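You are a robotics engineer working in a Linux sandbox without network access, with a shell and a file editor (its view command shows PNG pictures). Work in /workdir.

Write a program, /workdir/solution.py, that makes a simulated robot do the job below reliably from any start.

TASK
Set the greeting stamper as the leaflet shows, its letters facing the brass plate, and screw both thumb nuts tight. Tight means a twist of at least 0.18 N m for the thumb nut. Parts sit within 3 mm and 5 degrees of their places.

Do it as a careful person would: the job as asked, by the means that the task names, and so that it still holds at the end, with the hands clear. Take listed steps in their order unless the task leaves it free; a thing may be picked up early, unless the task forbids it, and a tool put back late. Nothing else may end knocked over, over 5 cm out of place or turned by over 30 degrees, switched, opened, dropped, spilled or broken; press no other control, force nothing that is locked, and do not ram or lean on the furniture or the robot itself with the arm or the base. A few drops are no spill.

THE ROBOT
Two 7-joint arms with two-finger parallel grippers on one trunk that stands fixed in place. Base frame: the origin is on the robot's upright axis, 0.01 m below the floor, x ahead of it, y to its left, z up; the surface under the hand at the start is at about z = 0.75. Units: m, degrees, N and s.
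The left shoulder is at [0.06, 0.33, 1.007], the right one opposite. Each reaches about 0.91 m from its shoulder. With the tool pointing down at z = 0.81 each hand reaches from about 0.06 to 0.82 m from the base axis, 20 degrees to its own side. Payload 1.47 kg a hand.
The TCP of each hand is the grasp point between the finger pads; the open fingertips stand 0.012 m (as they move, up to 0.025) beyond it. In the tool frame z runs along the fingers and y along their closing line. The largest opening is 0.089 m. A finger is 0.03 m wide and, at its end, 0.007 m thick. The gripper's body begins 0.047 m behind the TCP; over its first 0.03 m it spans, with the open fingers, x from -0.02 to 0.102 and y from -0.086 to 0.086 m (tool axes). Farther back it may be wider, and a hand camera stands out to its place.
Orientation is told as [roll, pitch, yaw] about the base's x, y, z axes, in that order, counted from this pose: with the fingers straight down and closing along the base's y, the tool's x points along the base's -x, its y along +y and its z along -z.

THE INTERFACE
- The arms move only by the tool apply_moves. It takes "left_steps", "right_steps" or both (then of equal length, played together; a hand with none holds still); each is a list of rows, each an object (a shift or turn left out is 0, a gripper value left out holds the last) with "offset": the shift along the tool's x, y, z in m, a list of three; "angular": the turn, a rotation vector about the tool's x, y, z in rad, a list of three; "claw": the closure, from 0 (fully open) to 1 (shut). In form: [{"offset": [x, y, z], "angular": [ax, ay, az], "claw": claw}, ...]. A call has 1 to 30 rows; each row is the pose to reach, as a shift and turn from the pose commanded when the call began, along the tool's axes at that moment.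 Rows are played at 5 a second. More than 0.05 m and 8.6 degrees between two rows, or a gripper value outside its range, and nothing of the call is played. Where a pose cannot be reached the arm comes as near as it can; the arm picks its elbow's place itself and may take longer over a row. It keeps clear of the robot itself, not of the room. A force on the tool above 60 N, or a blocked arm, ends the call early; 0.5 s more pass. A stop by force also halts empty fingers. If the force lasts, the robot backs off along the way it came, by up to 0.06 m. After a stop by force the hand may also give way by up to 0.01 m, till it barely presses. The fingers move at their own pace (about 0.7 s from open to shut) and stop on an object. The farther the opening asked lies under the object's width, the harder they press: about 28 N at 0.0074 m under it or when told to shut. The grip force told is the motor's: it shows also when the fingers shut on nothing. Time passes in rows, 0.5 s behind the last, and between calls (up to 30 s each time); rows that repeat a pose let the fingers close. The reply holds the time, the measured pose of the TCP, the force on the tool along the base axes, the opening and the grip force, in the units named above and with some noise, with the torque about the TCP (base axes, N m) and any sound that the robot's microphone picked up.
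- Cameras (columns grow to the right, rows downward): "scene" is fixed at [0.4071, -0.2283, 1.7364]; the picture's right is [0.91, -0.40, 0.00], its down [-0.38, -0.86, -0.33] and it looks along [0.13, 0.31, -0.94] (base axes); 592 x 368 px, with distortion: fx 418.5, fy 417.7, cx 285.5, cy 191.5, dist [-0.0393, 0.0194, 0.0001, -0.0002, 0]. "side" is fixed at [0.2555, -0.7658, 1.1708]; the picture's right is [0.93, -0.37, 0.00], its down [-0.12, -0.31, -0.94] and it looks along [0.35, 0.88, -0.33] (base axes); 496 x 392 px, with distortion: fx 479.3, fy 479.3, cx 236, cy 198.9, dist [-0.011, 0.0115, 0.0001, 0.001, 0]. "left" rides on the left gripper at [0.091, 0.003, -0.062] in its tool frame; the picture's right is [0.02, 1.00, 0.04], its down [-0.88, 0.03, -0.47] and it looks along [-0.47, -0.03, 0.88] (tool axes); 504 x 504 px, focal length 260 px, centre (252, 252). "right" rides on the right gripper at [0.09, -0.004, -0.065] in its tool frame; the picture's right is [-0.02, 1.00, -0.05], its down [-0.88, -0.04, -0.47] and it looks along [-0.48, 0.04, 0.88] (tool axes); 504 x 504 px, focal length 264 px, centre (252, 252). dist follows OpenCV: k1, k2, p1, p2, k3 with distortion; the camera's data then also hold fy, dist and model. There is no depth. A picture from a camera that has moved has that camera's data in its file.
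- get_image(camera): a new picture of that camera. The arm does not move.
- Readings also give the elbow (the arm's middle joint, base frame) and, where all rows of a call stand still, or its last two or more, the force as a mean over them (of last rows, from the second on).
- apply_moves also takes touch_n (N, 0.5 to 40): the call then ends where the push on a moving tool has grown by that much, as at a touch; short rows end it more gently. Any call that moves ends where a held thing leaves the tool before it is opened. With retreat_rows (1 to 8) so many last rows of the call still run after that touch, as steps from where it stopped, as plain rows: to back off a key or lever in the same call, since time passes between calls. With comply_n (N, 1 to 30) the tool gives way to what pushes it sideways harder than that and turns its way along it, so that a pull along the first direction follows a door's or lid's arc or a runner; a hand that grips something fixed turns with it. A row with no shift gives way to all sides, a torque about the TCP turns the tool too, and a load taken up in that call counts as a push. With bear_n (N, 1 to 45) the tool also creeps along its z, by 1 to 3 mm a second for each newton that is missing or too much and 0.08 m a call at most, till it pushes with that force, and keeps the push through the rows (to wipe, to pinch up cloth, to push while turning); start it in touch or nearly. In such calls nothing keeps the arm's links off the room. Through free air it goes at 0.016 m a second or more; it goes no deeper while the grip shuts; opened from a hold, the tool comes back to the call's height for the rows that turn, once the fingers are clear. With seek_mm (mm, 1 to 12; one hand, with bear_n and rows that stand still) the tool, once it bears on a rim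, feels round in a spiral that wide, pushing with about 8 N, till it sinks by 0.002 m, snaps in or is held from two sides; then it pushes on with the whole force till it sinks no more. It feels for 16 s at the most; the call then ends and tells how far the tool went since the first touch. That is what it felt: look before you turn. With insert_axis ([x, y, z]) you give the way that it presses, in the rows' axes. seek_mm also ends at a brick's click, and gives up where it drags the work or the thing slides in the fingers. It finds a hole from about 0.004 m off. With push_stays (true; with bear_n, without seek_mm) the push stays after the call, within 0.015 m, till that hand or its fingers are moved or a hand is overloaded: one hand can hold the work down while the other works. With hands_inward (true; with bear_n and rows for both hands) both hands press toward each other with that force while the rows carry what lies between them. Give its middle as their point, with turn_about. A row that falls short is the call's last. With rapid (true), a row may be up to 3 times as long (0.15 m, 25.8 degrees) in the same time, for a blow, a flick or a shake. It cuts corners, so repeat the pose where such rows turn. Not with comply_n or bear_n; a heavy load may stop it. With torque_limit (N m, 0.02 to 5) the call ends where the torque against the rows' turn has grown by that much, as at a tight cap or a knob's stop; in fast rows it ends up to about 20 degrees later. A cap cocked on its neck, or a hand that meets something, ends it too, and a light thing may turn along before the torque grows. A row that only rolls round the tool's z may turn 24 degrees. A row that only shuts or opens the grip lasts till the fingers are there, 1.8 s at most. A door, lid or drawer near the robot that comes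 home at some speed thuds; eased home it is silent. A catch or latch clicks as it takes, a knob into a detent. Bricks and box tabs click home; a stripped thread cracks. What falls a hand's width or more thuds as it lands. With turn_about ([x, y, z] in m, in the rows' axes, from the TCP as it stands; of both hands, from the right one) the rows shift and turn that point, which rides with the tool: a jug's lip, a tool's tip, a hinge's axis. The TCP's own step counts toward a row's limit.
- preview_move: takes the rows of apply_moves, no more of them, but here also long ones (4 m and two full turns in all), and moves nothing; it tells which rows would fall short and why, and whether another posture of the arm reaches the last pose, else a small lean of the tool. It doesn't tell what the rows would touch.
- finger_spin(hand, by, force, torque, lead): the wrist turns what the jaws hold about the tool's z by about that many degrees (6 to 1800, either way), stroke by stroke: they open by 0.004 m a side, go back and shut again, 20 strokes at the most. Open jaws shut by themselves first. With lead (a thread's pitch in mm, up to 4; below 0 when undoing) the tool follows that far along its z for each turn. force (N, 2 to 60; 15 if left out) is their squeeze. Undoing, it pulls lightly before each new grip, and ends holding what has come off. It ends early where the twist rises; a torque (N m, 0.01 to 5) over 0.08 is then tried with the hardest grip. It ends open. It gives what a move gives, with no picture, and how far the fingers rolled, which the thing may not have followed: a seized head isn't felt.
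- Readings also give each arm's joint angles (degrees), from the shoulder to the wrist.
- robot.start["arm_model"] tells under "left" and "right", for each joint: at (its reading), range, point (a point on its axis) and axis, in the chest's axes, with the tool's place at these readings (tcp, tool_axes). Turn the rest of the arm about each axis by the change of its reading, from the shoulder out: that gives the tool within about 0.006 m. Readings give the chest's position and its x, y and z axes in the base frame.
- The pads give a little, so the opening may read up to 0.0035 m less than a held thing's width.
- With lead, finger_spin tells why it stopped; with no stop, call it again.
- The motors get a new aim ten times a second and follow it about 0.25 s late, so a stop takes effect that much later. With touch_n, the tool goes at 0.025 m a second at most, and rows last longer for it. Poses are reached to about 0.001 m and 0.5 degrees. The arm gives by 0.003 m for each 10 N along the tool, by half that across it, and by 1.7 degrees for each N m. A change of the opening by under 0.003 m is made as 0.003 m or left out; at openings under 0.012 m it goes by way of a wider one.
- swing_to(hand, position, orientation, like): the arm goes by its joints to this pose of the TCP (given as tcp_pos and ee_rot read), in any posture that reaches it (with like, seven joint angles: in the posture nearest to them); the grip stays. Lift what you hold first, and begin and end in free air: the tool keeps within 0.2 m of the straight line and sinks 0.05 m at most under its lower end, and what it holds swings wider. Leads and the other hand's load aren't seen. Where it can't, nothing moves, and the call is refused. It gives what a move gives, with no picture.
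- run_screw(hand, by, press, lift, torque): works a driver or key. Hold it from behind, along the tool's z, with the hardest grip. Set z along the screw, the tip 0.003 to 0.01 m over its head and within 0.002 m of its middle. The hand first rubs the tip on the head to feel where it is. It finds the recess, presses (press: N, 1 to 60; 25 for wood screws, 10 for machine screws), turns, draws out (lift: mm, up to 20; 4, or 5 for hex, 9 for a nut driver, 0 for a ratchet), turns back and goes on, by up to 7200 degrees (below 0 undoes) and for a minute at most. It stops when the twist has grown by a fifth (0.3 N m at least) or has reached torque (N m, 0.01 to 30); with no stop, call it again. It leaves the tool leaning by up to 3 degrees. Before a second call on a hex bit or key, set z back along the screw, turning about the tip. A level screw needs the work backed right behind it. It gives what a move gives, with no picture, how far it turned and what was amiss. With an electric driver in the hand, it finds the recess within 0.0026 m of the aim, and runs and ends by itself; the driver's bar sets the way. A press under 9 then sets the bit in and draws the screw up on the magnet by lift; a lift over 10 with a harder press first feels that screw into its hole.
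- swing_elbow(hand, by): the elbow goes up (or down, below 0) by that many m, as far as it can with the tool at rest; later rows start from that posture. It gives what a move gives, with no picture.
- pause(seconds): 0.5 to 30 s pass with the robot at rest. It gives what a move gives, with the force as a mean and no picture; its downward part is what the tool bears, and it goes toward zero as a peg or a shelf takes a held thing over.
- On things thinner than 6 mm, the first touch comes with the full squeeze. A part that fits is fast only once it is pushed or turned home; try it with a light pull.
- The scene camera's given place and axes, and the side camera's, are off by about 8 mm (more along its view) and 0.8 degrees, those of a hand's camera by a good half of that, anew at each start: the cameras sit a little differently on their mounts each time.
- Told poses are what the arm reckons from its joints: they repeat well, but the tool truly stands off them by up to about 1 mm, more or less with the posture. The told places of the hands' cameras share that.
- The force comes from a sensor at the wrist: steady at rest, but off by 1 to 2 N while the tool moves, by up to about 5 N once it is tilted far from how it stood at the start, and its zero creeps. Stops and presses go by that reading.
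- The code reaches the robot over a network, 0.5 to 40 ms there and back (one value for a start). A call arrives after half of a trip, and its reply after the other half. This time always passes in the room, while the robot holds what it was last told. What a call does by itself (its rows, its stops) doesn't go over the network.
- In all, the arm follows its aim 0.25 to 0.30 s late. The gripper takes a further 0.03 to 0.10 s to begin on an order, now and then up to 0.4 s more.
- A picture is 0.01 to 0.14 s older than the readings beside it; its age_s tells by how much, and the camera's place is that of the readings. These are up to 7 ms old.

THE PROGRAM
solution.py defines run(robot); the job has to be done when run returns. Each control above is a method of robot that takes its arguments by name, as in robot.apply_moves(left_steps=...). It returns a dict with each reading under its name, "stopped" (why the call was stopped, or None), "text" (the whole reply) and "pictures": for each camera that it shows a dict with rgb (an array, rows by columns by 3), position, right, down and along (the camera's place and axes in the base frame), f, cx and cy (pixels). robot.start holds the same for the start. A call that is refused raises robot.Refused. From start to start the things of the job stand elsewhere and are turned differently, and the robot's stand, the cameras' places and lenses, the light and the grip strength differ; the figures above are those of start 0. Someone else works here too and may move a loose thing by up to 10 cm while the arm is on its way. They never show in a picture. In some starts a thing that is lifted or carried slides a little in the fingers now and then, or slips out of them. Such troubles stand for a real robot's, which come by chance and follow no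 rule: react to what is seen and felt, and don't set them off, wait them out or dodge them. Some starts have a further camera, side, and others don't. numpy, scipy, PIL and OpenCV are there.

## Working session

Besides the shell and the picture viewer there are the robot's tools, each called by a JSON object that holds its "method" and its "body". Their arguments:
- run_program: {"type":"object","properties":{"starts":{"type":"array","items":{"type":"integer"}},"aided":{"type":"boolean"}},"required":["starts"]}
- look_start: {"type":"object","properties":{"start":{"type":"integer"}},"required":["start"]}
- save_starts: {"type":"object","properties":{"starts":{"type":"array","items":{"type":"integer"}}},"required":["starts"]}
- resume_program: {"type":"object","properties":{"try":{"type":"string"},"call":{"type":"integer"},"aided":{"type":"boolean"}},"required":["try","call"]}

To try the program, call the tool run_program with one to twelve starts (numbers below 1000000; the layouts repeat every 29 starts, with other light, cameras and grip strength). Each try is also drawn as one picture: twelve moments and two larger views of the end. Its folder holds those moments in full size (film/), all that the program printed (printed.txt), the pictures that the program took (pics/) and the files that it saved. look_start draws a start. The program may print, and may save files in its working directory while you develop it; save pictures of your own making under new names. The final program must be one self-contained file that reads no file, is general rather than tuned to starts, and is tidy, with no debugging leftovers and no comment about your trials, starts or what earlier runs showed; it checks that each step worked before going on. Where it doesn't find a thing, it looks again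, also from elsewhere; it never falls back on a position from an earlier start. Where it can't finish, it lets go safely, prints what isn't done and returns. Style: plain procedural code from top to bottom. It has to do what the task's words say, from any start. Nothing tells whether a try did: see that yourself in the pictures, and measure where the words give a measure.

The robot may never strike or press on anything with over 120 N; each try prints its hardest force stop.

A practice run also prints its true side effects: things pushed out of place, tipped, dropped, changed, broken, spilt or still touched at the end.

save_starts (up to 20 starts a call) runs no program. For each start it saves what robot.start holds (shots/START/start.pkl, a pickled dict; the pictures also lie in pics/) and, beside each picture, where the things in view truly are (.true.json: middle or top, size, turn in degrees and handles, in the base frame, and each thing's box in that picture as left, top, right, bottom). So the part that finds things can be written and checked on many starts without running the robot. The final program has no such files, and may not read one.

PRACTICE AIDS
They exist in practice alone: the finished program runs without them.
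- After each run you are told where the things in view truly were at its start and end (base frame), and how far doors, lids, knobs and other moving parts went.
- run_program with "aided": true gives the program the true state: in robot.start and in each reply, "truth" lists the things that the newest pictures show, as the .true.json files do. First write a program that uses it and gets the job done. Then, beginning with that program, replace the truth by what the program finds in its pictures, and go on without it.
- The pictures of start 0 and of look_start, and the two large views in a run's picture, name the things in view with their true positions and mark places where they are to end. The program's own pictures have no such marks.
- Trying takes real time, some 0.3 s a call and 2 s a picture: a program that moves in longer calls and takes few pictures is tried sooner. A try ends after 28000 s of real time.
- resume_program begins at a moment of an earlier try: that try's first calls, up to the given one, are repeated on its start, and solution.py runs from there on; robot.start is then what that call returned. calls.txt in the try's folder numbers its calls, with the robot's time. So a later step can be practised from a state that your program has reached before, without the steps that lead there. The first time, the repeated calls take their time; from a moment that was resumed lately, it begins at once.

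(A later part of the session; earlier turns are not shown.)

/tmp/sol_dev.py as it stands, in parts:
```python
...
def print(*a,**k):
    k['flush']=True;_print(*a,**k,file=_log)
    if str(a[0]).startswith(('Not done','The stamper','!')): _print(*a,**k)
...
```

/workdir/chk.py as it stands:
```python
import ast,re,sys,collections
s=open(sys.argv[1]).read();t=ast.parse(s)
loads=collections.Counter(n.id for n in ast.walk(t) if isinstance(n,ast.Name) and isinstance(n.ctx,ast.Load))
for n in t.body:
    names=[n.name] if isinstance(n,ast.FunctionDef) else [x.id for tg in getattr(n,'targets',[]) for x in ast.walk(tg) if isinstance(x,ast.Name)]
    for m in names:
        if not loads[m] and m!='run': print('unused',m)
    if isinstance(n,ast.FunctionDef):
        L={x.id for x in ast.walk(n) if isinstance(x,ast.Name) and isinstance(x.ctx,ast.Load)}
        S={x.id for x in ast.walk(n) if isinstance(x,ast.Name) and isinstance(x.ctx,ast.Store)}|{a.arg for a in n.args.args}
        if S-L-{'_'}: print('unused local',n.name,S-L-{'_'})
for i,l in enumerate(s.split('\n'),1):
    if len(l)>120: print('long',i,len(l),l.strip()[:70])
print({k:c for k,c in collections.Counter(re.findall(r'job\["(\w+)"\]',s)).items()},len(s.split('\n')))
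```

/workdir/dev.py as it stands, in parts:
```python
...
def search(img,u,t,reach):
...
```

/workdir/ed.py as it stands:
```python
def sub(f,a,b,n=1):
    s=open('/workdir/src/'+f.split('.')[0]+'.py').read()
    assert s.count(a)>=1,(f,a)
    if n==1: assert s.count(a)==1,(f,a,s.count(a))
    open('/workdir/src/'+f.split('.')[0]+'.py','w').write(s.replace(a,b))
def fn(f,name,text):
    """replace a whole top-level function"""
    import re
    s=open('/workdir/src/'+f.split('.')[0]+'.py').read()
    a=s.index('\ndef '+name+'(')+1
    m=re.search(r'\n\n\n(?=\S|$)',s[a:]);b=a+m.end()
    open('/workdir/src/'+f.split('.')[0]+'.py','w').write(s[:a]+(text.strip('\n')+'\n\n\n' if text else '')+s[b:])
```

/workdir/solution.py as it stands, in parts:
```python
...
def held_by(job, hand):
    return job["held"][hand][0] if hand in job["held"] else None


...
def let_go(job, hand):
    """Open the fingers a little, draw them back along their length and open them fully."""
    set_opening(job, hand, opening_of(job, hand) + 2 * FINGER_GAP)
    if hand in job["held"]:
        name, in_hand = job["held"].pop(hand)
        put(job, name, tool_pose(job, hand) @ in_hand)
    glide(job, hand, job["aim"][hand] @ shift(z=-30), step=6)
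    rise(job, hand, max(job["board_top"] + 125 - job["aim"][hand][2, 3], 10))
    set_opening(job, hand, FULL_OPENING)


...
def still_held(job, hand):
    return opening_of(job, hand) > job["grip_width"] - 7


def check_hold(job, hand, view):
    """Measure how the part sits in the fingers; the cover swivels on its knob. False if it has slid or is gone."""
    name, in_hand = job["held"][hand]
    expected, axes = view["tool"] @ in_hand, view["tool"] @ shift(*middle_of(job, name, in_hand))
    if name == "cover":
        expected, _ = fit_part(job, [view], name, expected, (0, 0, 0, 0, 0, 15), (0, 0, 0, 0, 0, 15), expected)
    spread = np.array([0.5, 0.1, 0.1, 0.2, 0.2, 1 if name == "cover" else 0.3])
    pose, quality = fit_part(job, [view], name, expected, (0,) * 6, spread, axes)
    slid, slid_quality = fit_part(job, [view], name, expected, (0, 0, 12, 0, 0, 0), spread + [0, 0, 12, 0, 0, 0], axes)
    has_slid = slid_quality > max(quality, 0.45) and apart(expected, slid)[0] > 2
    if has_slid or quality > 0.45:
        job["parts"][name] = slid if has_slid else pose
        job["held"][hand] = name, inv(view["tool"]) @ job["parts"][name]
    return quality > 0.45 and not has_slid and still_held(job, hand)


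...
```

```bash
cd /workdir && python - <<'E'
import glob,re,numpy as np
for f in sorted(glob.glob('runs/057*/log.txt')):
    out=[]
    for l in open(f):
        if 'spin_nut' in l:
            v=np.array([int(x) for x in re.findall(r'~(-?\d+)',l)])
            if len(v) and v.max()>10: out.append('%s n=%d >=18:%d top=%s'%(re.search(r'spin_nut (\w+)',l)[1][0],len(v),(v>=18).sum(),sorted(v.tolist())[-3:]))
    print(f.split('/')[1],' | '.join(out))
E
```

```text
057_start58 r n=23 >=18:5 top=[27, 28, 31] | l n=7 >=18:1 top=[9, 16, 29] | r n=7 >=18:7 top=[27, 29, 31] | l n=1 >=18:1 top=[29]
057_start59 r n=19 >=18:3 top=[18, 23, 28] | l n=20 >=18:10 top=[22, 26, 27] | r n=16 >=18:6 top=[24, 24, 25] | l n=6 >=18:3 top=[19, 20, 28]
057_start60 l n=8 >=18:7 top=[23, 25, 34] | r n=15 >=18:6 top=[29, 29, 33] | l n=2 >=18:2 top=[20, 27] | r n=1 >=18:1 top=[34]
057_start61 l n=62 >=18:1 top=[13, 17, 31] | r n=25 >=18:2 top=[16, 20, 55] | l n=1 >=18:1 top=[53] | r n=1 >=18:1 top=[56]
057_start62 l n=53 >=18:3 top=[18, 19, 21] | r n=42 >=18:7 top=[19, 21, 21] | l n=23 >=18:3 top=[18, 19, 24] | r n=30 >=18:4 top=[18, 19, 21]
057_start63 r n=45 >=18:2 top=[11, 18, 32] | l n=15 >=18:1 top=[13, 14, 36] | r n=1 >=18:1 top=[40] | l n=1 >=18:1 top=[41]
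057_start64 l n=27 >=18:2 top=[11, 24, 36] | r n=17 >=18:1 top=[17, 17, 47] | l n=1 >=18:1 top=[51] | r n=1 >=18:1 top=[58]
057_start65 l n=19 >=18:1 top=[13, 14, 27] | r n=17 >=18:3 top=[19, 26, 42] | l n=2 >=18:1 top=[17, 29] | r n=3 >=18:3 top=[27, 29, 35]
057_start66 l n=19 >=18:7 top=[22, 25, 28] | r n=33 >=18:1 top=[15, 17, 29] | l n=1 >=18:1 top=[33] | r n=1 >=18:1 top=[29]
057_start67 r n=83 >=18:4 top=[20, 20, 21] | l n=41 >=18:10 top=[25, 26, 26] | r n=40 >=18:12 top=[23, 23, 23] | l n=40 >=18:10 top=[22, 22, 25]
057_start68 r n=51 >=18:3 top=[19, 25, 36] | l n=26 >=18:2 top=[15, 18, 34] | r n=1 >=18:1 top=[31] | l n=1 >=18:1 top=[34]
057_start69 r n=51 >=18:3 top=[18, 29, 32] | l n=11 >=18:1 top=[13, 13, 46] | r n=1 >=18:1 top=[51] | l n=1 >=18:1 top=[47]
```

```bash
cd /workdir && cp solution.py solution_058.py && python - <<'E'
from ed import *
sub('p5','''    """Open the fingers a little, draw them back along their length and open them fully."""
''','''    """Open the fingers a little, draw them back along their length and open them fully."""
    if hand in job["held"] and not still_held(job, hand):
        print(f"The {held_by(job, hand)} has slipped out of the fingers.")
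''')
sub('p5','''    if has_slid or quality > 0.45:
''','''    if has_slid:
        print(f"The {name} has slid in the fingers.")
    if has_slid or quality > 0.45:
''')
E
cat src/p[1-5].py src/p5b.py src/p6.py | python -c "import sys; open('solution.py','w').write(sys.stdin.read().rstrip()+'\n')"; python chk.py solution.py; diff solution_058.py solution.py; grep -n "#" solution.py | cut -c1-150; grep -n -E "open\(|pickle|truth|import " solution.py
```

```text
{'scale': 27, 'parts': 51, 'fitted': 14, 'camera': 6, 'held': 17, 'reply': 14, 'shoulder': 11, 'board_top': 18, 'aim': 26, 'robot': 7, 'furniture': 11, 'told_camera': 4, 'finger_sights': 2, 'hue_shift': 3, 'grey': 2, 'board': 6, 'leaflet': 5, 'examined': 5, 'tried': 2, 'grip_width': 6, 'twists': 5} 1884
1404a1405,1406
>     if hand in job["held"] and not still_held(job, hand):
>         print(f"The {held_by(job, hand)} has slipped out of the fingers.")
1454a1457,1458
>     if has_slid:
>         print(f"The {name} has slid in the fingers.")
20:# ---------------------------------------------------------------- geometry
128:# ---------------------------------------------------------------- shapes of the parts and the hand
129:# An edge sample is a point and its direction. The parts' sizes are multiplied by job["scale"].
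130:# The brass plate and the blocks' front letters lie on each part's -y side.
131:# A loose part's first solid is its head, by which it is gripped, and the second its body.
188:# Outline of one finger in the tool frame, fully open and shut.
279:# ---------------------------------------------------------------- moving the arms
349:        # Small errors are mostly the joints' play; larger ones mean that the commanded pose was changed.
420:        # Loose parts may have been moved unseen, so a long way leads over the tallest of them.
439:# ---------------------------------------------------------------- pictures and edge fitting
642:# ---------------------------------------------------------------- finding things
644:# Hue range, least saturation and least brightness, where the board is grey 100 and the red paint has RED_HUE.
946:        rows = rows[rows[:, 2] > 3]  # Below this is the rubber, red on all blocks.
1227:# ---------------------------------------------------------------- choosing grasps
1228:# A grip is the tool's pose in the part's frame. job["held"][hand] is the part's name and its pose in the tool frame.
1395:# ---------------------------------------------------------------- handling the parts
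1551:# ---------------------------------------------------------------- turning the nuts
1552:# Twists are in N m. The frame is so light that it would turn along, so the other hand holds it.
1633:# ---------------------------------------------------------------- the job
6:import functools
7:import itertools
9:import cv2
10:import numpy as np
11:from numpy.linalg import inv, norm
12:from scipy.spatial.transform import Rotation
```

{"method": "run_program", "body": {"starts": [82,83,84,85,86,87,88,89,90,91,92,93]}}

```text
start 82: the program ran to its end; ended at 1720 s after 942 calls; force stops 0; side effects: none; picture: runs/059_start82/film.png
truly, at the start (base frame, m): stamper frame middle [0.681, 0.095, 0.773], turned -35.0 degrees; red type block middle [0.531, -0.222, 0.763], turned 115.0 degrees; purple type block middle [0.558, 0.285, 0.757], turned -10.0 degrees; orange type block middle [0.579, -0.11, 0.763], turned -59.0 degrees; green type block middle [0.687, 0.246, 0.763], turned 153.0 degrees; blue type block middle [0.556, 0.02, 0.763], turned 10.0 degrees; stamper cover middle [0.784, -0.09, 0.776], turned -96.0 degrees; thumb nut middle [0.717, -0.029, 0.754], turned 23.0 degrees; thumb nut middle [0.775, -0.214, 0.754], turned -29.0 degrees; painted t-shirt middle [0.704, 0.58, 0.774], its own corners (two of the hem, then the upper outer ends) [[0.784, 0.578, 0.743], [0.711, 0.576, 0.743], [0.664, 0.682, 0.743], [0.753, 0.499, 0.743]], the middle of its top edge [0.623, 0.609, 0.747], 20% lying open
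truly, at the end (base frame, m): stamper frame middle [0.611, 0.0, 0.773], turned -89.0 degrees; red type block middle [0.61, 0.049, 0.764], turned -89.0 degrees; purple type block middle [0.61, 0.024, 0.764], turned -89.0 degrees; orange type block middle [0.611, 0.0, 0.764], turned -89.0 degrees; green type block middle [0.611, -0.024, 0.764], turned -90.0 degrees; blue type block middle [0.611, -0.048, 0.764], turned -90.0 degrees; stamper cover middle [0.611, 0.0, 0.808], turned 91.0 degrees; thumb nut middle [0.61, 0.079, 0.797], turned -62.0 degrees; thumb nut middle [0.611, -0.079, 0.796], turned 137.0 degrees; painted t-shirt middle [0.704, 0.58, 0.774], its own corners (two of the hem, then the upper outer ends) [[0.784, 0.578, 0.743], [0.711, 0.576, 0.743], [0.664, 0.682, 0.743], [0.753, 0.499, 0.743]], the middle of its top edge [0.623, 0.609, 0.747], 20% lying open
The purple block has slid in the fingers.
The orange block has slipped out of the fingers.
The cover has slipped out of the fingers.
The cover has slipped out of the fingers.
The stamper is set. The nuts bore 0.30 and 0.34 N m.

start 83: the program ran to its end; ended at 1372 s after 778 calls; force stops 0; side effects: none; picture: runs/059_start83/film.png
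truly, at the start (base frame, m): stamper frame middle [0.641, -0.005, 0.768], turned -75.0 degrees; red type block middle [0.562, -0.274, 0.758], turned -12.0 degrees; orange type block middle [0.642, 0.262, 0.758], turned -133.0 degrees; green type block middle [0.534, -0.049, 0.758], turned -96.0 degrees; blue type block middle [0.509, 0.131, 0.755], turned -129.0 degrees; purple type block middle [0.553, 0.24, 0.758], turned -178.0 degrees; stamper cover middle [0.767, 0.149, 0.771], turned 96.0 degrees; thumb nut middle [0.714, -0.196, 0.749], turned 117.0 degrees; thumb nut middle [0.616, -0.303, 0.749], turned -177.0 degrees; stamper parts board middle [0.662, 0.004, 0.739], turned -94.0 degrees
truly, at the end (base frame, m): stamper frame middle [0.602, -0.001, 0.768], turned -90.0 degrees; red type block middle [0.601, 0.049, 0.759], turned -90.0 degrees; orange type block middle [0.601, 0.024, 0.759], turned -90.0 degrees; green type block middle [0.601, 0.0, 0.759], turned -90.0 degrees; blue type block middle [0.601, -0.025, 0.759], turned -90.0 degrees; purple type block middle [0.601, -0.05, 0.759], turned -90.0 degrees; stamper cover middle [0.602, -0.001, 0.804], turned 90.0 degrees; thumb nut middle [0.602, 0.08, 0.792], turned -79.0 degrees; thumb nut middle [0.602, -0.081, 0.792], turned -12.0 degrees; painted t-shirt middle [0.663, 0.589, 0.768], its own corners (two of the hem, then the upper outer ends) [[0.742, 0.588, 0.738], [0.669, 0.585, 0.737], [0.621, 0.691, 0.737], [0.712, 0.508, 0.737]], the middle of its top edge [0.581, 0.617, 0.741], 20% lying open
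The blue block has slid in the fingers.
The stamper is set. The nuts bore 0.29 and 0.28 N m.

start 84: the program ran to its end; ended at 1550 s after 797 calls; force stops 0; side effects: none; picture: runs/059_start84/film.png
truly, at the start (base frame, m): stamper frame middle [0.637, 0.137, 0.763], turned -55.0 degrees; red type block middle [0.59, 0.319, 0.754], turned -144.0 degrees; purple type block middle [0.67, -0.218, 0.754], turned -149.0 degrees; green type block middle [0.603, -0.063, 0.754], turned -70.0 degrees; blue type block middle [0.527, 0.087, 0.751], turned 141.0 degrees; orange type block middle [0.528, 0.317, 0.754], turned 96.0 degrees; stamper cover middle [0.767, 0.361, 0.766], turned 94.0 degrees; thumb nut middle [0.762, -0.024, 0.746], turned -89.0 degrees; thumb nut middle [0.84, -0.131, 0.746], turned -47.0 degrees; stamper parts board middle [0.694, 0.112, 0.737], turned -78.0 degrees; stamper leaflet middle [0.956, 0.168, 0.866], turned -78.0 degrees
truly, at the end (base frame, m): stamper frame middle [0.634, 0.001, 0.763], turned -90.0 degrees; red type block middle [0.634, 0.046, 0.756], turned -90.0 degrees; purple type block middle [0.634, 0.024, 0.756], turned -90.0 degrees; green type block middle [0.634, 0.001, 0.755], turned -90.0 degrees; blue type block middle [0.635, -0.022, 0.755], turned -90.0 degrees; orange type block middle [0.635, -0.044, 0.755], turned -90.0 degrees; stamper cover middle [0.634, 0.001, 0.797], turned 90.0 degrees; thumb nut middle [0.634, 0.075, 0.786], turned -175.0 degrees; thumb nut middle [0.635, -0.073, 0.785], turned 41.0 degrees; painted t-shirt middle [0.533, 0.661, 0.766], its own corners (two of the hem, then the upper outer ends) [[0.609, 0.682, 0.735], [0.54, 0.658, 0.735],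 [0.464, 0.747, 0.735], [0.602, 0.597, 0.735]], the middle of its top edge [0.446, 0.665, 0.739], 20% lying open
The orange block has slid in the fingers.
The stamper is set. The nuts bore 0.31 and 0.33 N m.

start 85: the program ran to its end; ended at 1283 s after 699 calls; force stops 0; side effects: none; picture: runs/059_start85/film.png
truly, at the start (base frame, m): stamper frame middle [0.694, 0.046, 0.777], turned -105.0 degrees; red type block middle [0.432, -0.014, 0.762], turned -28.0 degrees; blue type block middle [0.741, 0.246, 0.768], turned 147.0 degrees; green type block middle [0.697, 0.295, 0.768], turned 135.0 degrees; orange type block middle [0.535, -0.104, 0.762], turned 10.0 degrees; purple type block middle [0.643, 0.076, 0.768], turned -132.0 degrees; stamper cover middle [0.822, 0.054, 0.78], turned -135.0 degrees; thumb nut middle [0.822, -0.147, 0.76], turned -141.0 degrees; thumb nut middle [0.719, -0.263, 0.76], turned 82.0 degrees
truly, at the end (base frame, m): stamper frame middle [0.65, 0.001, 0.777], turned -89.0 degrees; red type block middle [0.65, 0.047, 0.769], turned -89.0 degrees; blue type block middle [0.65, 0.024, 0.769], turned -90.0 degrees; green type block middle [0.65, 0.001, 0.769], turned -90.0 degrees; orange type block middle [0.65, -0.021, 0.769], turned -89.0 degrees; purple type block middle [0.651, -0.044, 0.769], turned -90.0 degrees; stamper cover middle [0.65, 0.002, 0.81], turned -89.0 degrees; thumb nut middle [0.65, 0.075, 0.799], turned -110.0 degrees; thumb nut middle [0.651, -0.072, 0.799], turned -25.0 degrees
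The stamper is set. The nuts bore 0.46 and 0.54 N m.

start 86: the program ran to its end; ended at 1226 s after 689 calls; force stops 0; side effects: none; picture: runs/059_start86/film.png
truly, at the start (base frame, m): stamper frame middle [0.636, 0.026, 0.765], turned -64.0 degrees; red type block middle [0.577, 0.152, 0.755], turned -19.0 degrees; purple type block middle [0.498, 0.242, 0.755], turned 45.0 degrees; blue type block middle [0.698, 0.322, 0.755], turned -27.0 degrees; orange type block middle [0.587, -0.293, 0.755], turned 140.0 degrees; green type block middle [0.555, -0.083, 0.755], turned 4.0 degrees; stamper cover middle [0.698, 0.067, 0.768], turned 108.0 degrees; thumb nut middle [0.754, -0.092, 0.746], turned 139.0 degrees; thumb nut middle [0.743, -0.236, 0.746], turned 46.0 degrees; stamper parts board middle [0.65, 0.025, 0.737], turned -85.0 degrees
truly, at the end (base frame, m): stamper frame middle [0.601, 0.001, 0.765], turned -90.0 degrees; red type block middle [0.601, 0.05, 0.757], turned -90.0 degrees; purple type block middle [0.601, 0.025, 0.757], turned -90.0 degrees; blue type block middle [0.601, 0.001, 0.757], turned -90.0 degrees; orange type block middle [0.601, -0.024, 0.757], turned -90.0 degrees; green type block middle [0.602, -0.049, 0.757], turned -90.0 degrees; stamper cover middle [0.602, 0.001, 0.801], turned 90.0 degrees; thumb nut middle [0.601, 0.081, 0.79], turned 64.0 degrees; thumb nut middle [0.602, -0.08, 0.789], turned -169.0 degrees; painted t-shirt middle [0.561, 0.573, 0.765], its own corners (two of the hem, then the upper outer ends) [[0.639, 0.586, 0.735], [0.568, 0.57, 0.735], [0.501, 0.665, 0.735], [0.624, 0.502, 0.735]], the middle of its top edge [0.475, 0.586, 0.739], 20% lying open
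The stamper is set. The nuts bore 0.40 and 0.34 N m.

start 87: the program ran to its end; ended at 1488 s after 794 calls; force stops 0; side effects: none; picture: runs/059_start87/film.png
truly, at the start (base frame, m): stamper frame middle [0.675, 0.197, 0.782], turned -4.0 degrees; red type block middle [0.572, -0.219, 0.772], turned 14.0 degrees; purple type block middle [0.456, 0.255, 0.761], turned -32.0 degrees; green type block middle [0.556, -0.285, 0.772], turned -3.0 degrees; orange type block middle [0.608, 0.257, 0.772], turned 77.0 degrees; blue type block middle [0.512, 0.138, 0.772], turned 0.0 degrees; stamper cover middle [0.717, 0.049, 0.785], turned -23.0 degrees; thumb nut middle [0.752, -0.17, 0.763], turned -96.0 degrees; thumb nut middle [0.754, -0.282, 0.763], turned -148.0 degrees; stamper parts board middle [0.666, 0.023, 0.753], turned -85.0 degrees
truly, at the end (base frame, m): stamper frame middle [0.602, 0.001, 0.782], turned -90.0 degrees; red type block middle [0.602, 0.052, 0.773], turned -90.0 degrees; purple type block middle [0.602, 0.026, 0.773], turned -90.0 degrees; green type block middle [0.602, 0.001, 0.773], turned -90.0 degrees; orange type block middle [0.602, -0.025, 0.773], turned -90.0 degrees; blue type block middle [0.602, -0.05, 0.773], turned -90.0 degrees; stamper cover middle [0.603, 0.001, 0.819], turned 90.0 degrees; thumb nut middle [0.602, 0.083, 0.807], turned 77.0 degrees; thumb nut middle [0.602, -0.082, 0.807], turned 3.0 degrees; painted t-shirt middle [0.563, 0.607, 0.782], its own corners (two of the hem, then the upper outer ends) [[0.641, 0.62, 0.751], [0.57, 0.603, 0.751], [0.504, 0.699, 0.751], [0.626, 0.536, 0.751]], the middle of its top edge [0.477, 0.62, 0.755], 20% lying open
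The stamper is set. The nuts bore 0.40 and 0.31 N m.

start 88: the program ran to its end; ended at 1550 s after 847 calls; force stops 0; side effects: none; picture: runs/059_start88/film.png
truly, at the start (base frame, m): stamper frame middle [0.664, 0.001, 0.777], turned -84.0 degrees; red type block middle [0.585, -0.204, 0.767], turned -136.0 degrees; purple type block middle [0.571, 0.253, 0.767], turned 103.0 degrees; green type block middle [0.742, 0.311, 0.767], turned -160.0 degrees; orange type block middle [0.635, -0.293, 0.767], turned 172.0 degrees; blue type block middle [0.486, 0.154, 0.761], turned -80.0 degrees; stamper cover middle [0.767, 0.069, 0.78], turned 102.0 degrees; thumb nut middle [0.822, -0.127, 0.758], turned 142.0 degrees; thumb nut middle [0.662, -0.195, 0.758], turned -100.0 degrees; stamper parts board middle [0.702, 0.027, 0.749], turned -86.0 degrees
truly, at the end (base frame, m): stamper frame middle [0.622, 0.0, 0.777], turned -89.0 degrees; red type block middle [0.621, 0.049, 0.769], turned -89.0 degrees; purple type block middle [0.622, 0.025, 0.769], turned -89.0 degrees; green type block middle [0.622, 0.0, 0.769], turned -89.0 degrees; orange type block middle [0.622, -0.024, 0.769], turned -89.0 degrees; blue type block middle [0.623, -0.049, 0.769], turned -89.0 degrees; stamper cover middle [0.623, 0.0, 0.813], turned 91.0 degrees; thumb nut middle [0.621, 0.08, 0.801], turned -67.0 degrees; thumb nut middle [0.623, -0.08, 0.801], turned -145.0 degrees; painted t-shirt middle [0.617, 0.594, 0.778], its own corners (two of the hem, then the upper outer ends) [[0.696, 0.604, 0.747], [0.625, 0.59, 0.747], [0.561, 0.688, 0.747], [0.677, 0.521, 0.747]], the middle of its top edge [0.532, 0.61, 0.751], 20% lying open
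The green block has slipped out of the fingers.
The green block has slid in the fingers.
The green block has slid in the fingers.
The orange block has slid in the fingers.
The cover has slipped out of the fingers.
The stamper is set. The nuts bore 0.33 and 0.35 N m.

start 89: the program ran to its end; ended at 1407 s after 805 calls; force stops 0; side effects: none; picture: runs/059_start89/film.png
truly, at the start (base frame, m): stamper frame middle [0.674, 0.053, 0.776], turned 84.0 degrees; red type block middle [0.619, 0.148, 0.766], turned 133.0 degrees; orange type block middle [0.496, -0.372, 0.766], turned 53.0 degrees; green type block middle [0.555, -0.145, 0.766], turned -158.0 degrees; purple type block middle [0.56, -0.068, 0.766], turned -129.0 degrees; blue type block middle [0.545, 0.119, 0.766], turned -152.0 degrees; stamper cover middle [0.771, 0.083, 0.78], turned 98.0 degrees; thumb nut middle [0.627, -0.14, 0.757], turned 12.0 degrees; thumb nut middle [0.72, -0.316, 0.757], turned -153.0 degrees; painted t-shirt middle [0.666, 0.5, 0.776], its own corners (two of the hem, then the upper outer ends) [[0.746, 0.498, 0.746], [0.673, 0.496, 0.746], [0.626, 0.603, 0.745], [0.714, 0.419, 0.745]], the middle of its top edge [0.585, 0.53, 0.749], 20% lying open
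truly, at the end (base frame, m): stamper frame middle [0.6, 0.0, 0.776], turned 90.0 degrees; red type block middle [0.6, -0.051, 0.768], turned 90.0 degrees; orange type block middle [0.6, -0.026, 0.768], turned 90.0 degrees; green type block middle [0.6, 0.0, 0.768], turned 90.0 degrees; purple type block middle [0.6, 0.025, 0.768], turned 90.0 degrees; blue type block middle [0.599, 0.05, 0.768], turned 90.0 degrees; stamper cover middle [0.599, 0.0, 0.813], turned 90.0 degrees; thumb nut middle [0.599, 0.082, 0.801], turned -111.0 degrees; thumb nut middle [0.6, -0.082, 0.801], turned -22.0 degrees; painted t-shirt middle [0.666, 0.5, 0.776], its own corners (two of the hem, then the upper outer ends) [[0.746, 0.498, 0.746], [0.673, 0.496, 0.746], [0.626, 0.603, 0.745], [0.714, 0.419, 0.745]], the middle of its top edge [0.585, 0.53, 0.749], 20% lying open
The purple block has slid in the fingers.
The second nut has slipped out of the fingers.
The second nut has slid in the fingers.
The second nut has slipped out of the fingers.
The first nut has slipped out of the fingers.
The stamper is set. The nuts bore 0.33 and 0.45 N m.

start 90: the program ran to its end; ended at 1762 s after 928 calls; force stops 0; side effects: none; picture: runs/059_start90/film.png
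truly, at the start (base frame, m): stamper frame middle [0.743, 0.117, 0.762], turned 63.0 degrees; red type block middle [0.779, 0.302, 0.752], turned 163.0 degrees; purple type block middle [0.623, 0.107, 0.752], turned -87.0 degrees; green type block middle [0.657, 0.312, 0.752], turned 115.0 degrees; orange type block middle [0.536, -0.215, 0.752], turned -32.0 degrees; blue type block middle [0.564, -0.091, 0.752], turned 24.0 degrees; stamper cover middle [0.765, -0.078, 0.765], turned 69.0 degrees; thumb nut middle [0.729, -0.055, 0.744], turned -104.0 degrees; thumb nut middle [0.649, -0.224, 0.744], turned -103.0 degrees
truly, at the end (base frame, m): stamper frame middle [0.65, 0.001, 0.762], turned 91.0 degrees; red type block middle [0.65, -0.047, 0.754], turned 90.0 degrees; purple type block middle [0.65, -0.023, 0.754], turned 90.0 degrees; green type block middle [0.65, 0.001, 0.754], turned 91.0 degrees; orange type block middle [0.649, 0.024, 0.754], turned 91.0 degrees; blue type block middle [0.649, 0.048, 0.754], turned 91.0 degrees; stamper cover middle [0.65, 0.001, 0.796], turned 91.0 degrees; thumb nut middle [0.649, 0.078, 0.785], turned -116.0 degrees; thumb nut middle [0.651, -0.076, 0.785], turned -70.0 degrees
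The green block has slid in the fingers.
The orange block has slipped out of the fingers.
The blue block has slipped out of the fingers.
The second nut has slid in the fingers.
The stamper is set. The nuts bore 0.32 and 0.33 N m.

start 91: the program ran to its end; ended at 1642 s after 873 calls; force stops 0; side effects: none; picture: runs/059_start91/film.png
truly, at the start (base frame, m): stamper frame middle [0.694, 0.175, 0.78], turned 96.0 degrees; red type block middle [0.467, -0.063, 0.764], turned -149.0 degrees; purple type block middle [0.738, 0.356, 0.77], turned -89.0 degrees; green type block middle [0.604, 0.292, 0.77], turned -33.0 degrees; orange type block middle [0.568, -0.227, 0.77], turned 42.0 degrees; blue type block middle [0.532, 0.15, 0.764], turned -129.0 degrees; stamper cover middle [0.813, 0.272, 0.783], turned 79.0 degrees; thumb nut middle [0.739, -0.013, 0.761], turned 74.0 degrees; thumb nut middle [0.696, -0.231, 0.761], turned -123.0 degrees; stamper parts board middle [0.705, 0.08, 0.752], turned -97.0 degrees
truly, at the end (base frame, m): stamper frame middle [0.611, -0.001, 0.78], turned 90.0 degrees; red type block middle [0.611, -0.049, 0.772], turned 90.0 degrees; purple type block middle [0.611, -0.025, 0.772], turned 90.0 degrees; green type block middle [0.611, -0.001, 0.772], turned 90.0 degrees; orange type block middle [0.611, 0.022, 0.772], turned 90.0 degrees; blue type block middle [0.611, 0.046, 0.772], turned 90.0 degrees; stamper cover middle [0.611, -0.002, 0.815], turned 90.0 degrees; thumb nut middle [0.611, 0.076, 0.803], turned 109.0 degrees; thumb nut middle [0.611, -0.079, 0.803], turned -178.0 degrees
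The purple block has slipped out of the fingers.
The cover has slid in the fingers.
The first nut has slipped out of the fingers.
The stamper is set. The nuts bore 0.30 and 0.29 N m.

start 92: the program ran to its end; ended at 1570 s after 889 calls; force stops 0; side effects: none; picture: runs/059_start92/film.png
truly, at the start (base frame, m): stamper frame middle [0.646, 0.166, 0.767], turned -83.0 degrees; red type block middle [0.537, 0.034, 0.758], turned -19.0 degrees; orange type block middle [0.545, -0.087, 0.758], turned 79.0 degrees; green type block middle [0.671, 0.343, 0.758], turned -39.0 degrees; purple type block middle [0.403, 0.3, 0.752], turned 68.0 degrees; blue type block middle [0.542, 0.091, 0.758], turned 14.0 degrees; stamper cover middle [0.724, 0.245, 0.77], turned 81.0 degrees; thumb nut middle [0.761, -0.031, 0.749], turned 144.0 degrees; thumb nut middle [0.745, -0.193, 0.749], turned -36.0 degrees; stamper parts board middle [0.677, 0.109, 0.74], turned -86.0 degrees
truly, at the end (base frame, m): stamper frame middle [0.602, 0.0, 0.767], turned -89.0 degrees; red type block middle [0.601, 0.047, 0.759], turned -89.0 degrees; orange type block middle [0.601, 0.024, 0.759], turned -89.0 degrees; green type block middle [0.602, 0.0, 0.759], turned -89.0 degrees; purple type block middle [0.602, -0.023, 0.759], turned -89.0 degrees; blue type block middle [0.603, -0.047, 0.759], turned -89.0 degrees; stamper cover middle [0.602, 0.0, 0.802], turned 91.0 degrees; thumb nut middle [0.6, 0.077, 0.791], turned -6.0 degrees; thumb nut middle [0.603, -0.077, 0.79], turned -142.0 degrees; painted t-shirt middle [0.591, 0.675, 0.769], its own corners (two of the hem, then the upper outer ends) [[0.67, 0.685, 0.738], [0.598, 0.671, 0.738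], [0.535, 0.769, 0.738], [0.651, 0.602, 0.738]], the middle of its top edge [0.506, 0.691, 0.742], 20% lying open
The stamper is set. The nuts bore 0.23 and 0.25 N m.

start 93: the program ran to its end; ended at 1699 s after 919 calls; force stops 0; side effects: none; picture: runs/059_start93/film.png
truly, at the start (base frame, m): stamper frame middle [0.583, 0.095, 0.768], turned 76.0 degrees; red type block middle [0.374, -0.105, 0.752], turned -59.0 degrees; orange type block middle [0.528, -0.039, 0.758], turned -6.0 degrees; green type block middle [0.484, 0.046, 0.758], turned -75.0 degrees; purple type block middle [0.624, 0.256, 0.758], turned 109.0 degrees; blue type block middle [0.483, -0.098, 0.758], turned -83.0 degrees; stamper cover middle [0.681, 0.032, 0.771], turned -69.0 degrees; thumb nut middle [0.667, -0.115, 0.749], turned -46.0 degrees; thumb nut middle [0.569, -0.316, 0.749], turned -128.0 degrees; stamper parts board middle [0.622, 0.008, 0.739], turned -92.0 degrees
truly, at the end (base frame, m): stamper frame middle [0.598, 0.0, 0.768], turned 90.0 degrees; red type block middle [0.598, -0.049, 0.759], turned 90.0 degrees; orange type block middle [0.598, -0.025, 0.759], turned 90.0 degrees; green type block middle [0.598, 0.0, 0.759], turned 90.0 degrees; purple type block middle [0.599, 0.024, 0.759], turned 90.0 degrees; blue type block middle [0.598, 0.049, 0.759], turned 89.0 degrees; stamper cover middle [0.598, 0.0, 0.803], turned -90.0 degrees; thumb nut middle [0.598, 0.079, 0.791], turned 152.0 degrees; thumb nut middle [0.598, -0.08, 0.792], turned 54.0 degrees; painted t-shirt middle [0.598, 0.58, 0.768], its own corners (two of the hem, then the upper outer ends) [[0.678, 0.582, 0.738], [0.605, 0.576, 0.738], [0.553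, 0.68, 0.737], [0.65, 0.501, 0.737]], the middle of its top edge [0.516, 0.605, 0.741], 20% lying open
The green block has slipped out of the fingers.
The blue block has slipped out of the fingers.
The blue block has slid in the fingers.
The blue block has slid in the fingers.
The first nut has slid in the fingers.
The stamper is set. The nuts bore 0.33 and 0.33 N m.
```

```bash
cd /workdir && cmp solution.py runs/059_start93/solution.py && echo "solution.py is the file that ran" && sed -i 's/^yaw=dict.*/yaw=dict(zip(range(82,94),[-35,-75,-55,-105,-64,-4,-84,84,63,96,-83,76]))/' verify.py && python verify.py 059 && python - <<'E'
import glob,cv2,numpy as np
tiles=[]
for s in range(82,94):
    im=cv2.imread(sorted(glob.glob(f'runs/059_start{s}/film/*.png'))[-1]); im=cv2.resize(im,(480,300),interpolation=cv2.INTER_AREA)
    cv2.putText(im,str(s),(4,290),0,0.7,(0,255,255),2); tiles.append(im)
cv2.imwrite('/tmp/ends.png',np.vstack([np.hstack(tiles[i:i+3]) for i in range(0,12,3)]))
E
echo dropped; grep -c "slipped out" runs/059_start*/printed.txt | tr '\n' ' '; echo; echo slid; grep -c "slid in" runs/059_start*/printed.txt | tr '\n' ' '
```

```text
solution.py is the file that ran
dropped
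runs/059_start82/printed.txt:3 runs/059_start83/printed.txt:0 runs/059_start84/printed.txt:0 runs/059_start85/printed.txt:0 runs/059_start86/printed.txt:0 runs/059_start87/printed.txt:0 runs/059_start88/printed.txt:2 runs/059_start89/printed.txt:3 runs/059_start90/printed.txt:2 runs/059_start91/printed.txt:2 runs/059_start92/printed.txt:0 runs/059_start93/printed.txt:2 
slid
runs/059_start82/printed.txt:1 runs/059_start83/printed.txt:1 runs/059_start84/printed.txt:1 runs/059_start85/printed.txt:0 runs/059_start86/printed.txt:0 runs/059_start87/printed.txt:0 runs/059_start88/printed.txt:3 runs/059_start89/printed.txt:2 runs/059_start90/printed.txt:2 runs/059_start91/printed.txt:1 runs/059_start92/printed.txt:0 runs/059_start93/printed.txt:3 
```

View /tmp/ver0.png

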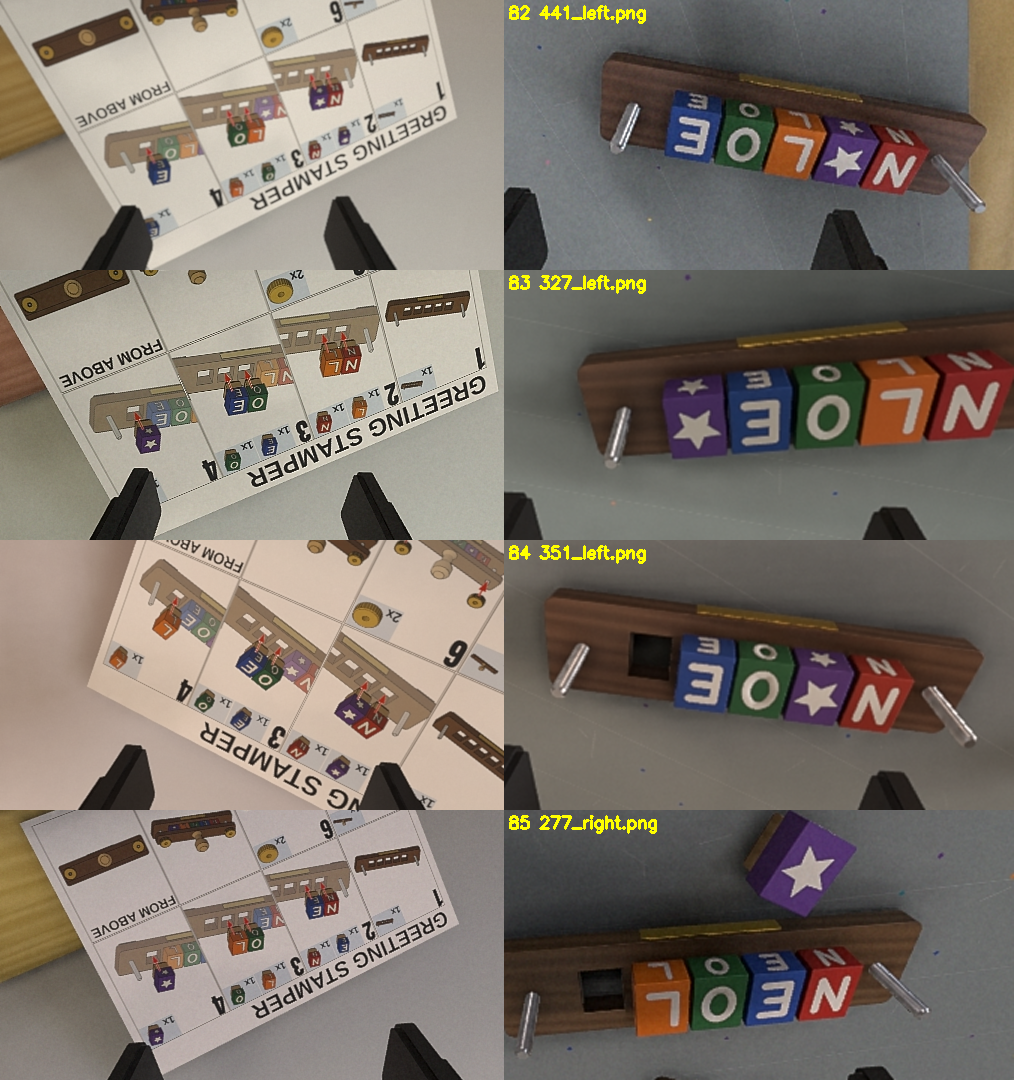

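View /tmp/ver1.png

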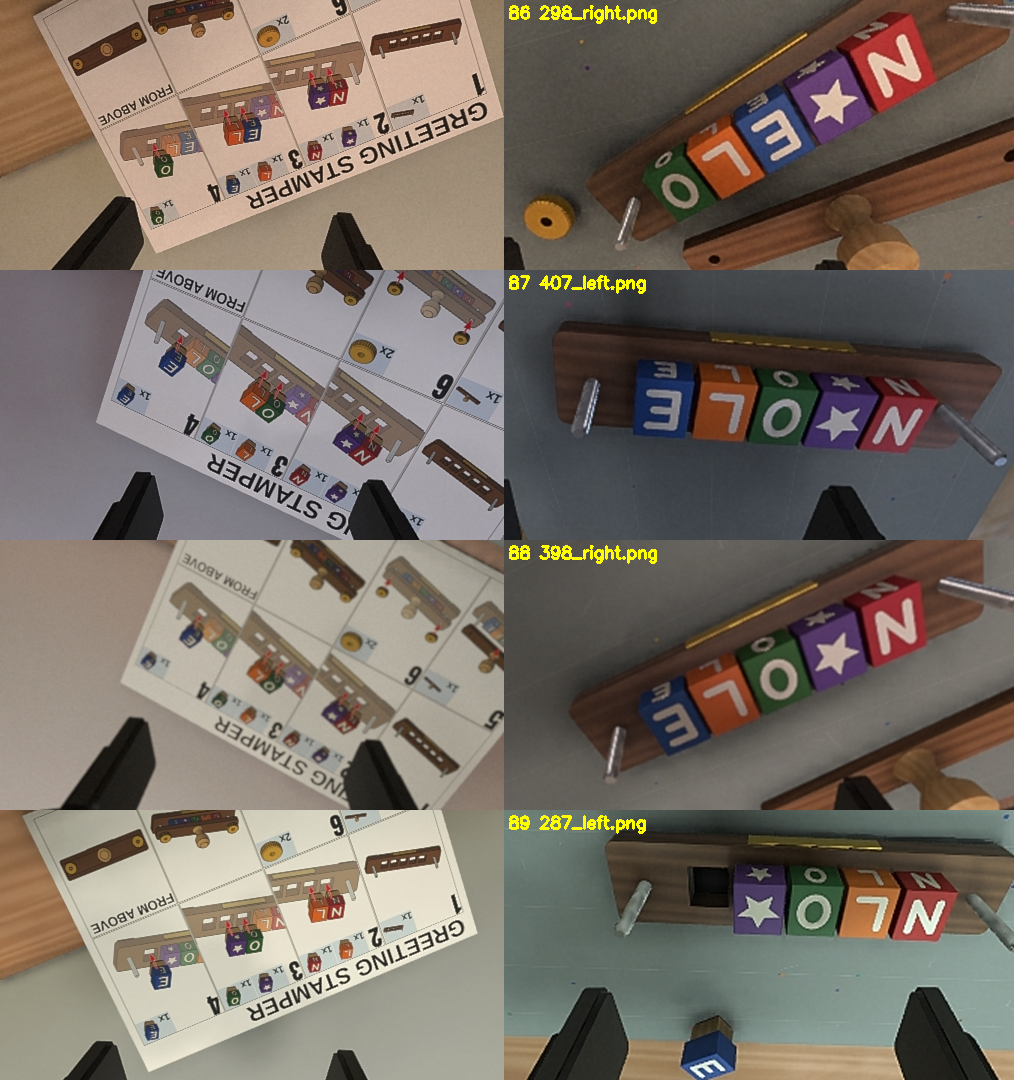

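View /tmp/ver2.png

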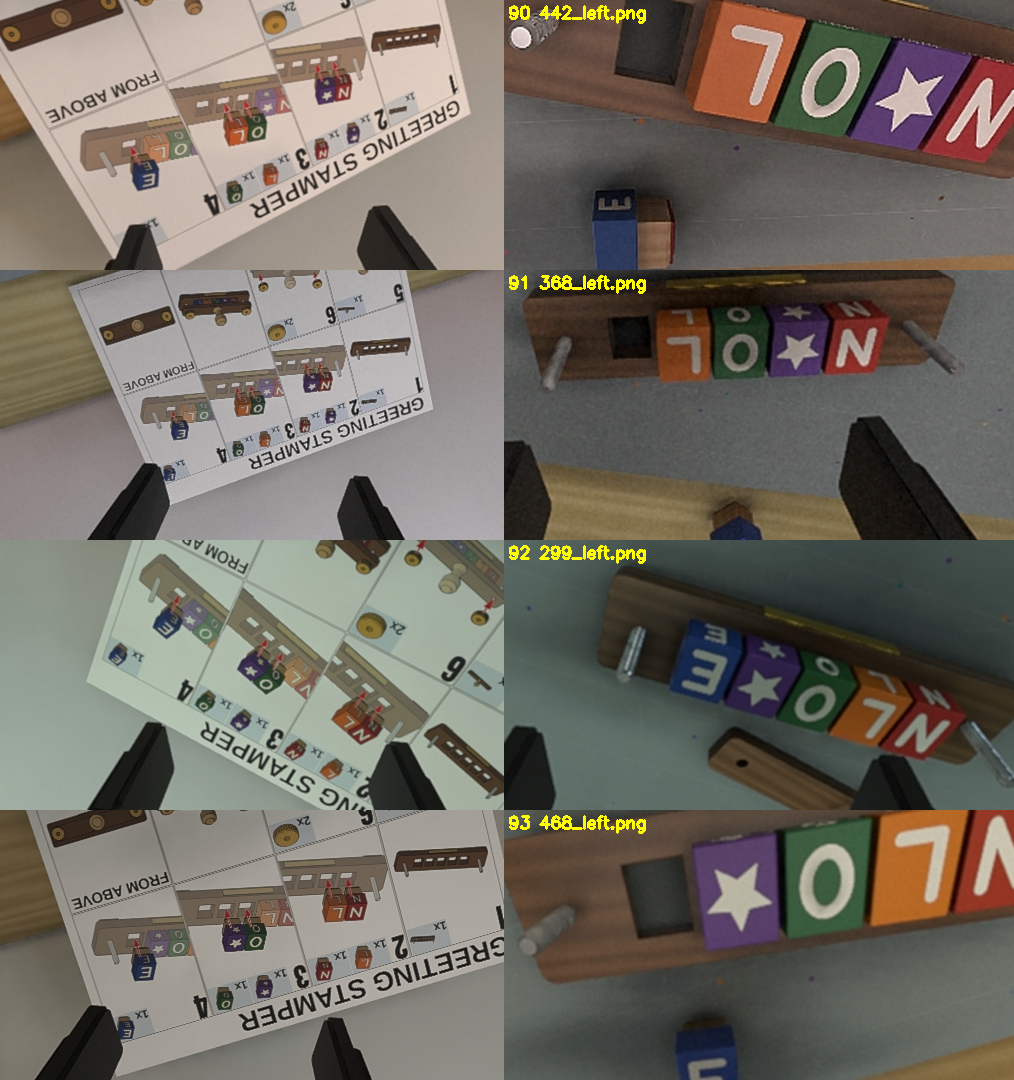

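View /tmp/ends.png

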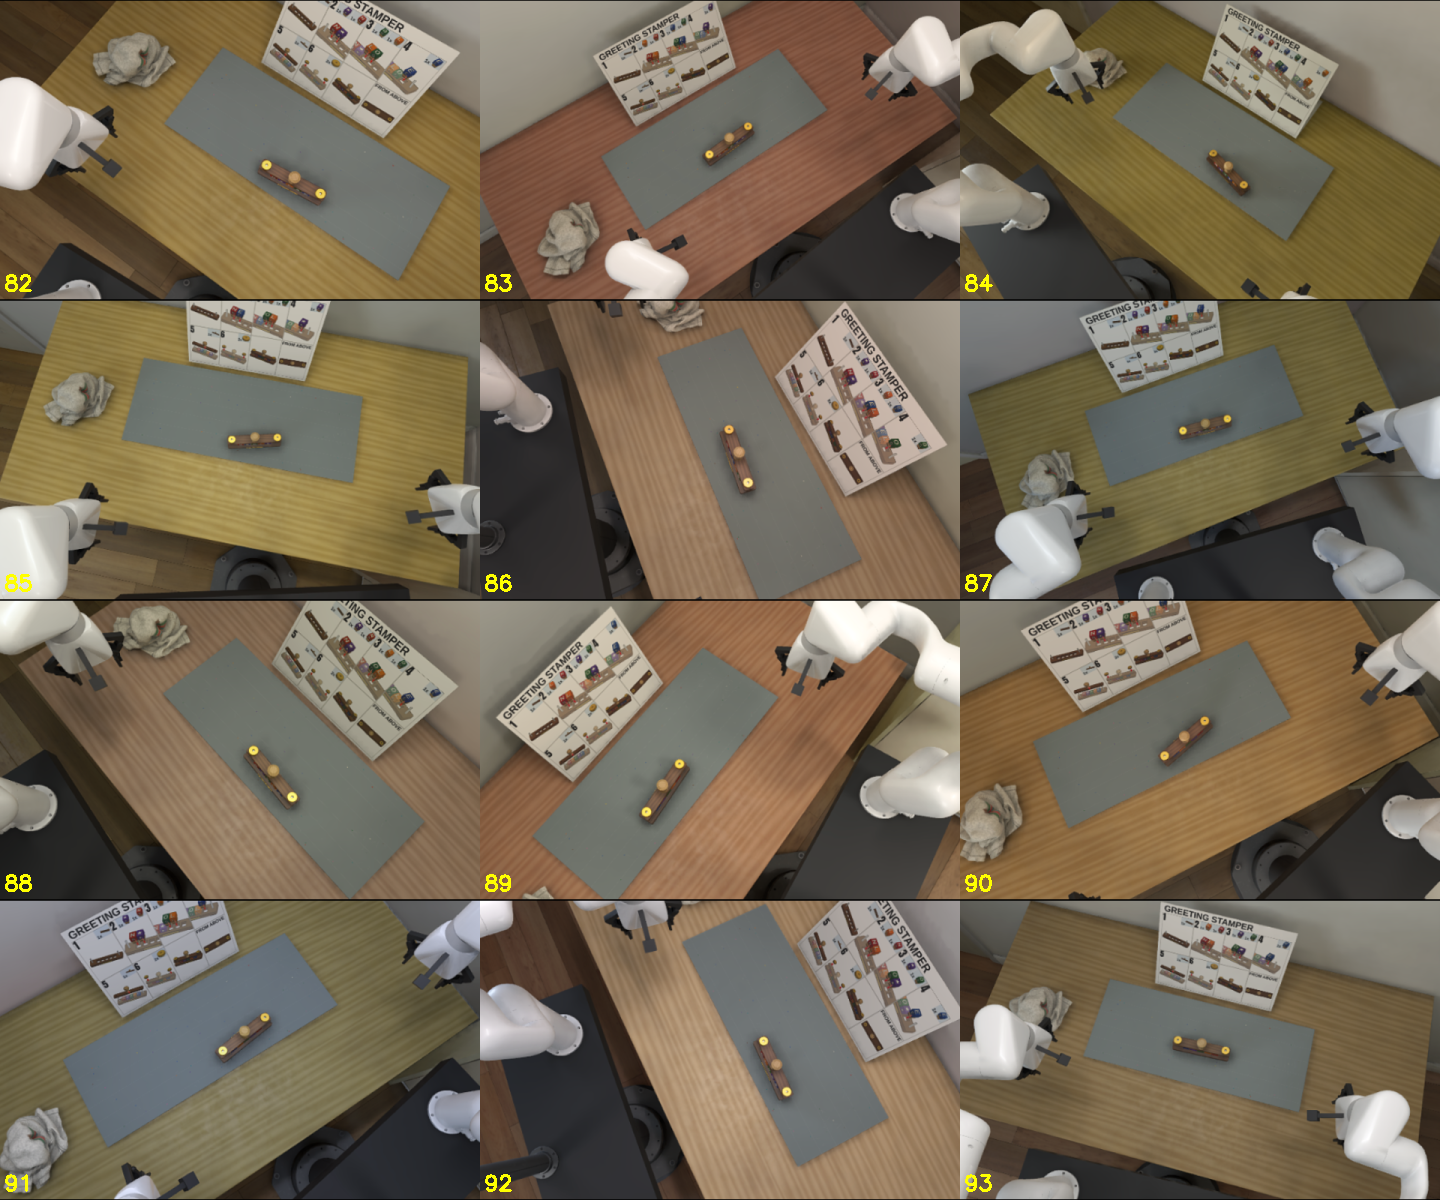

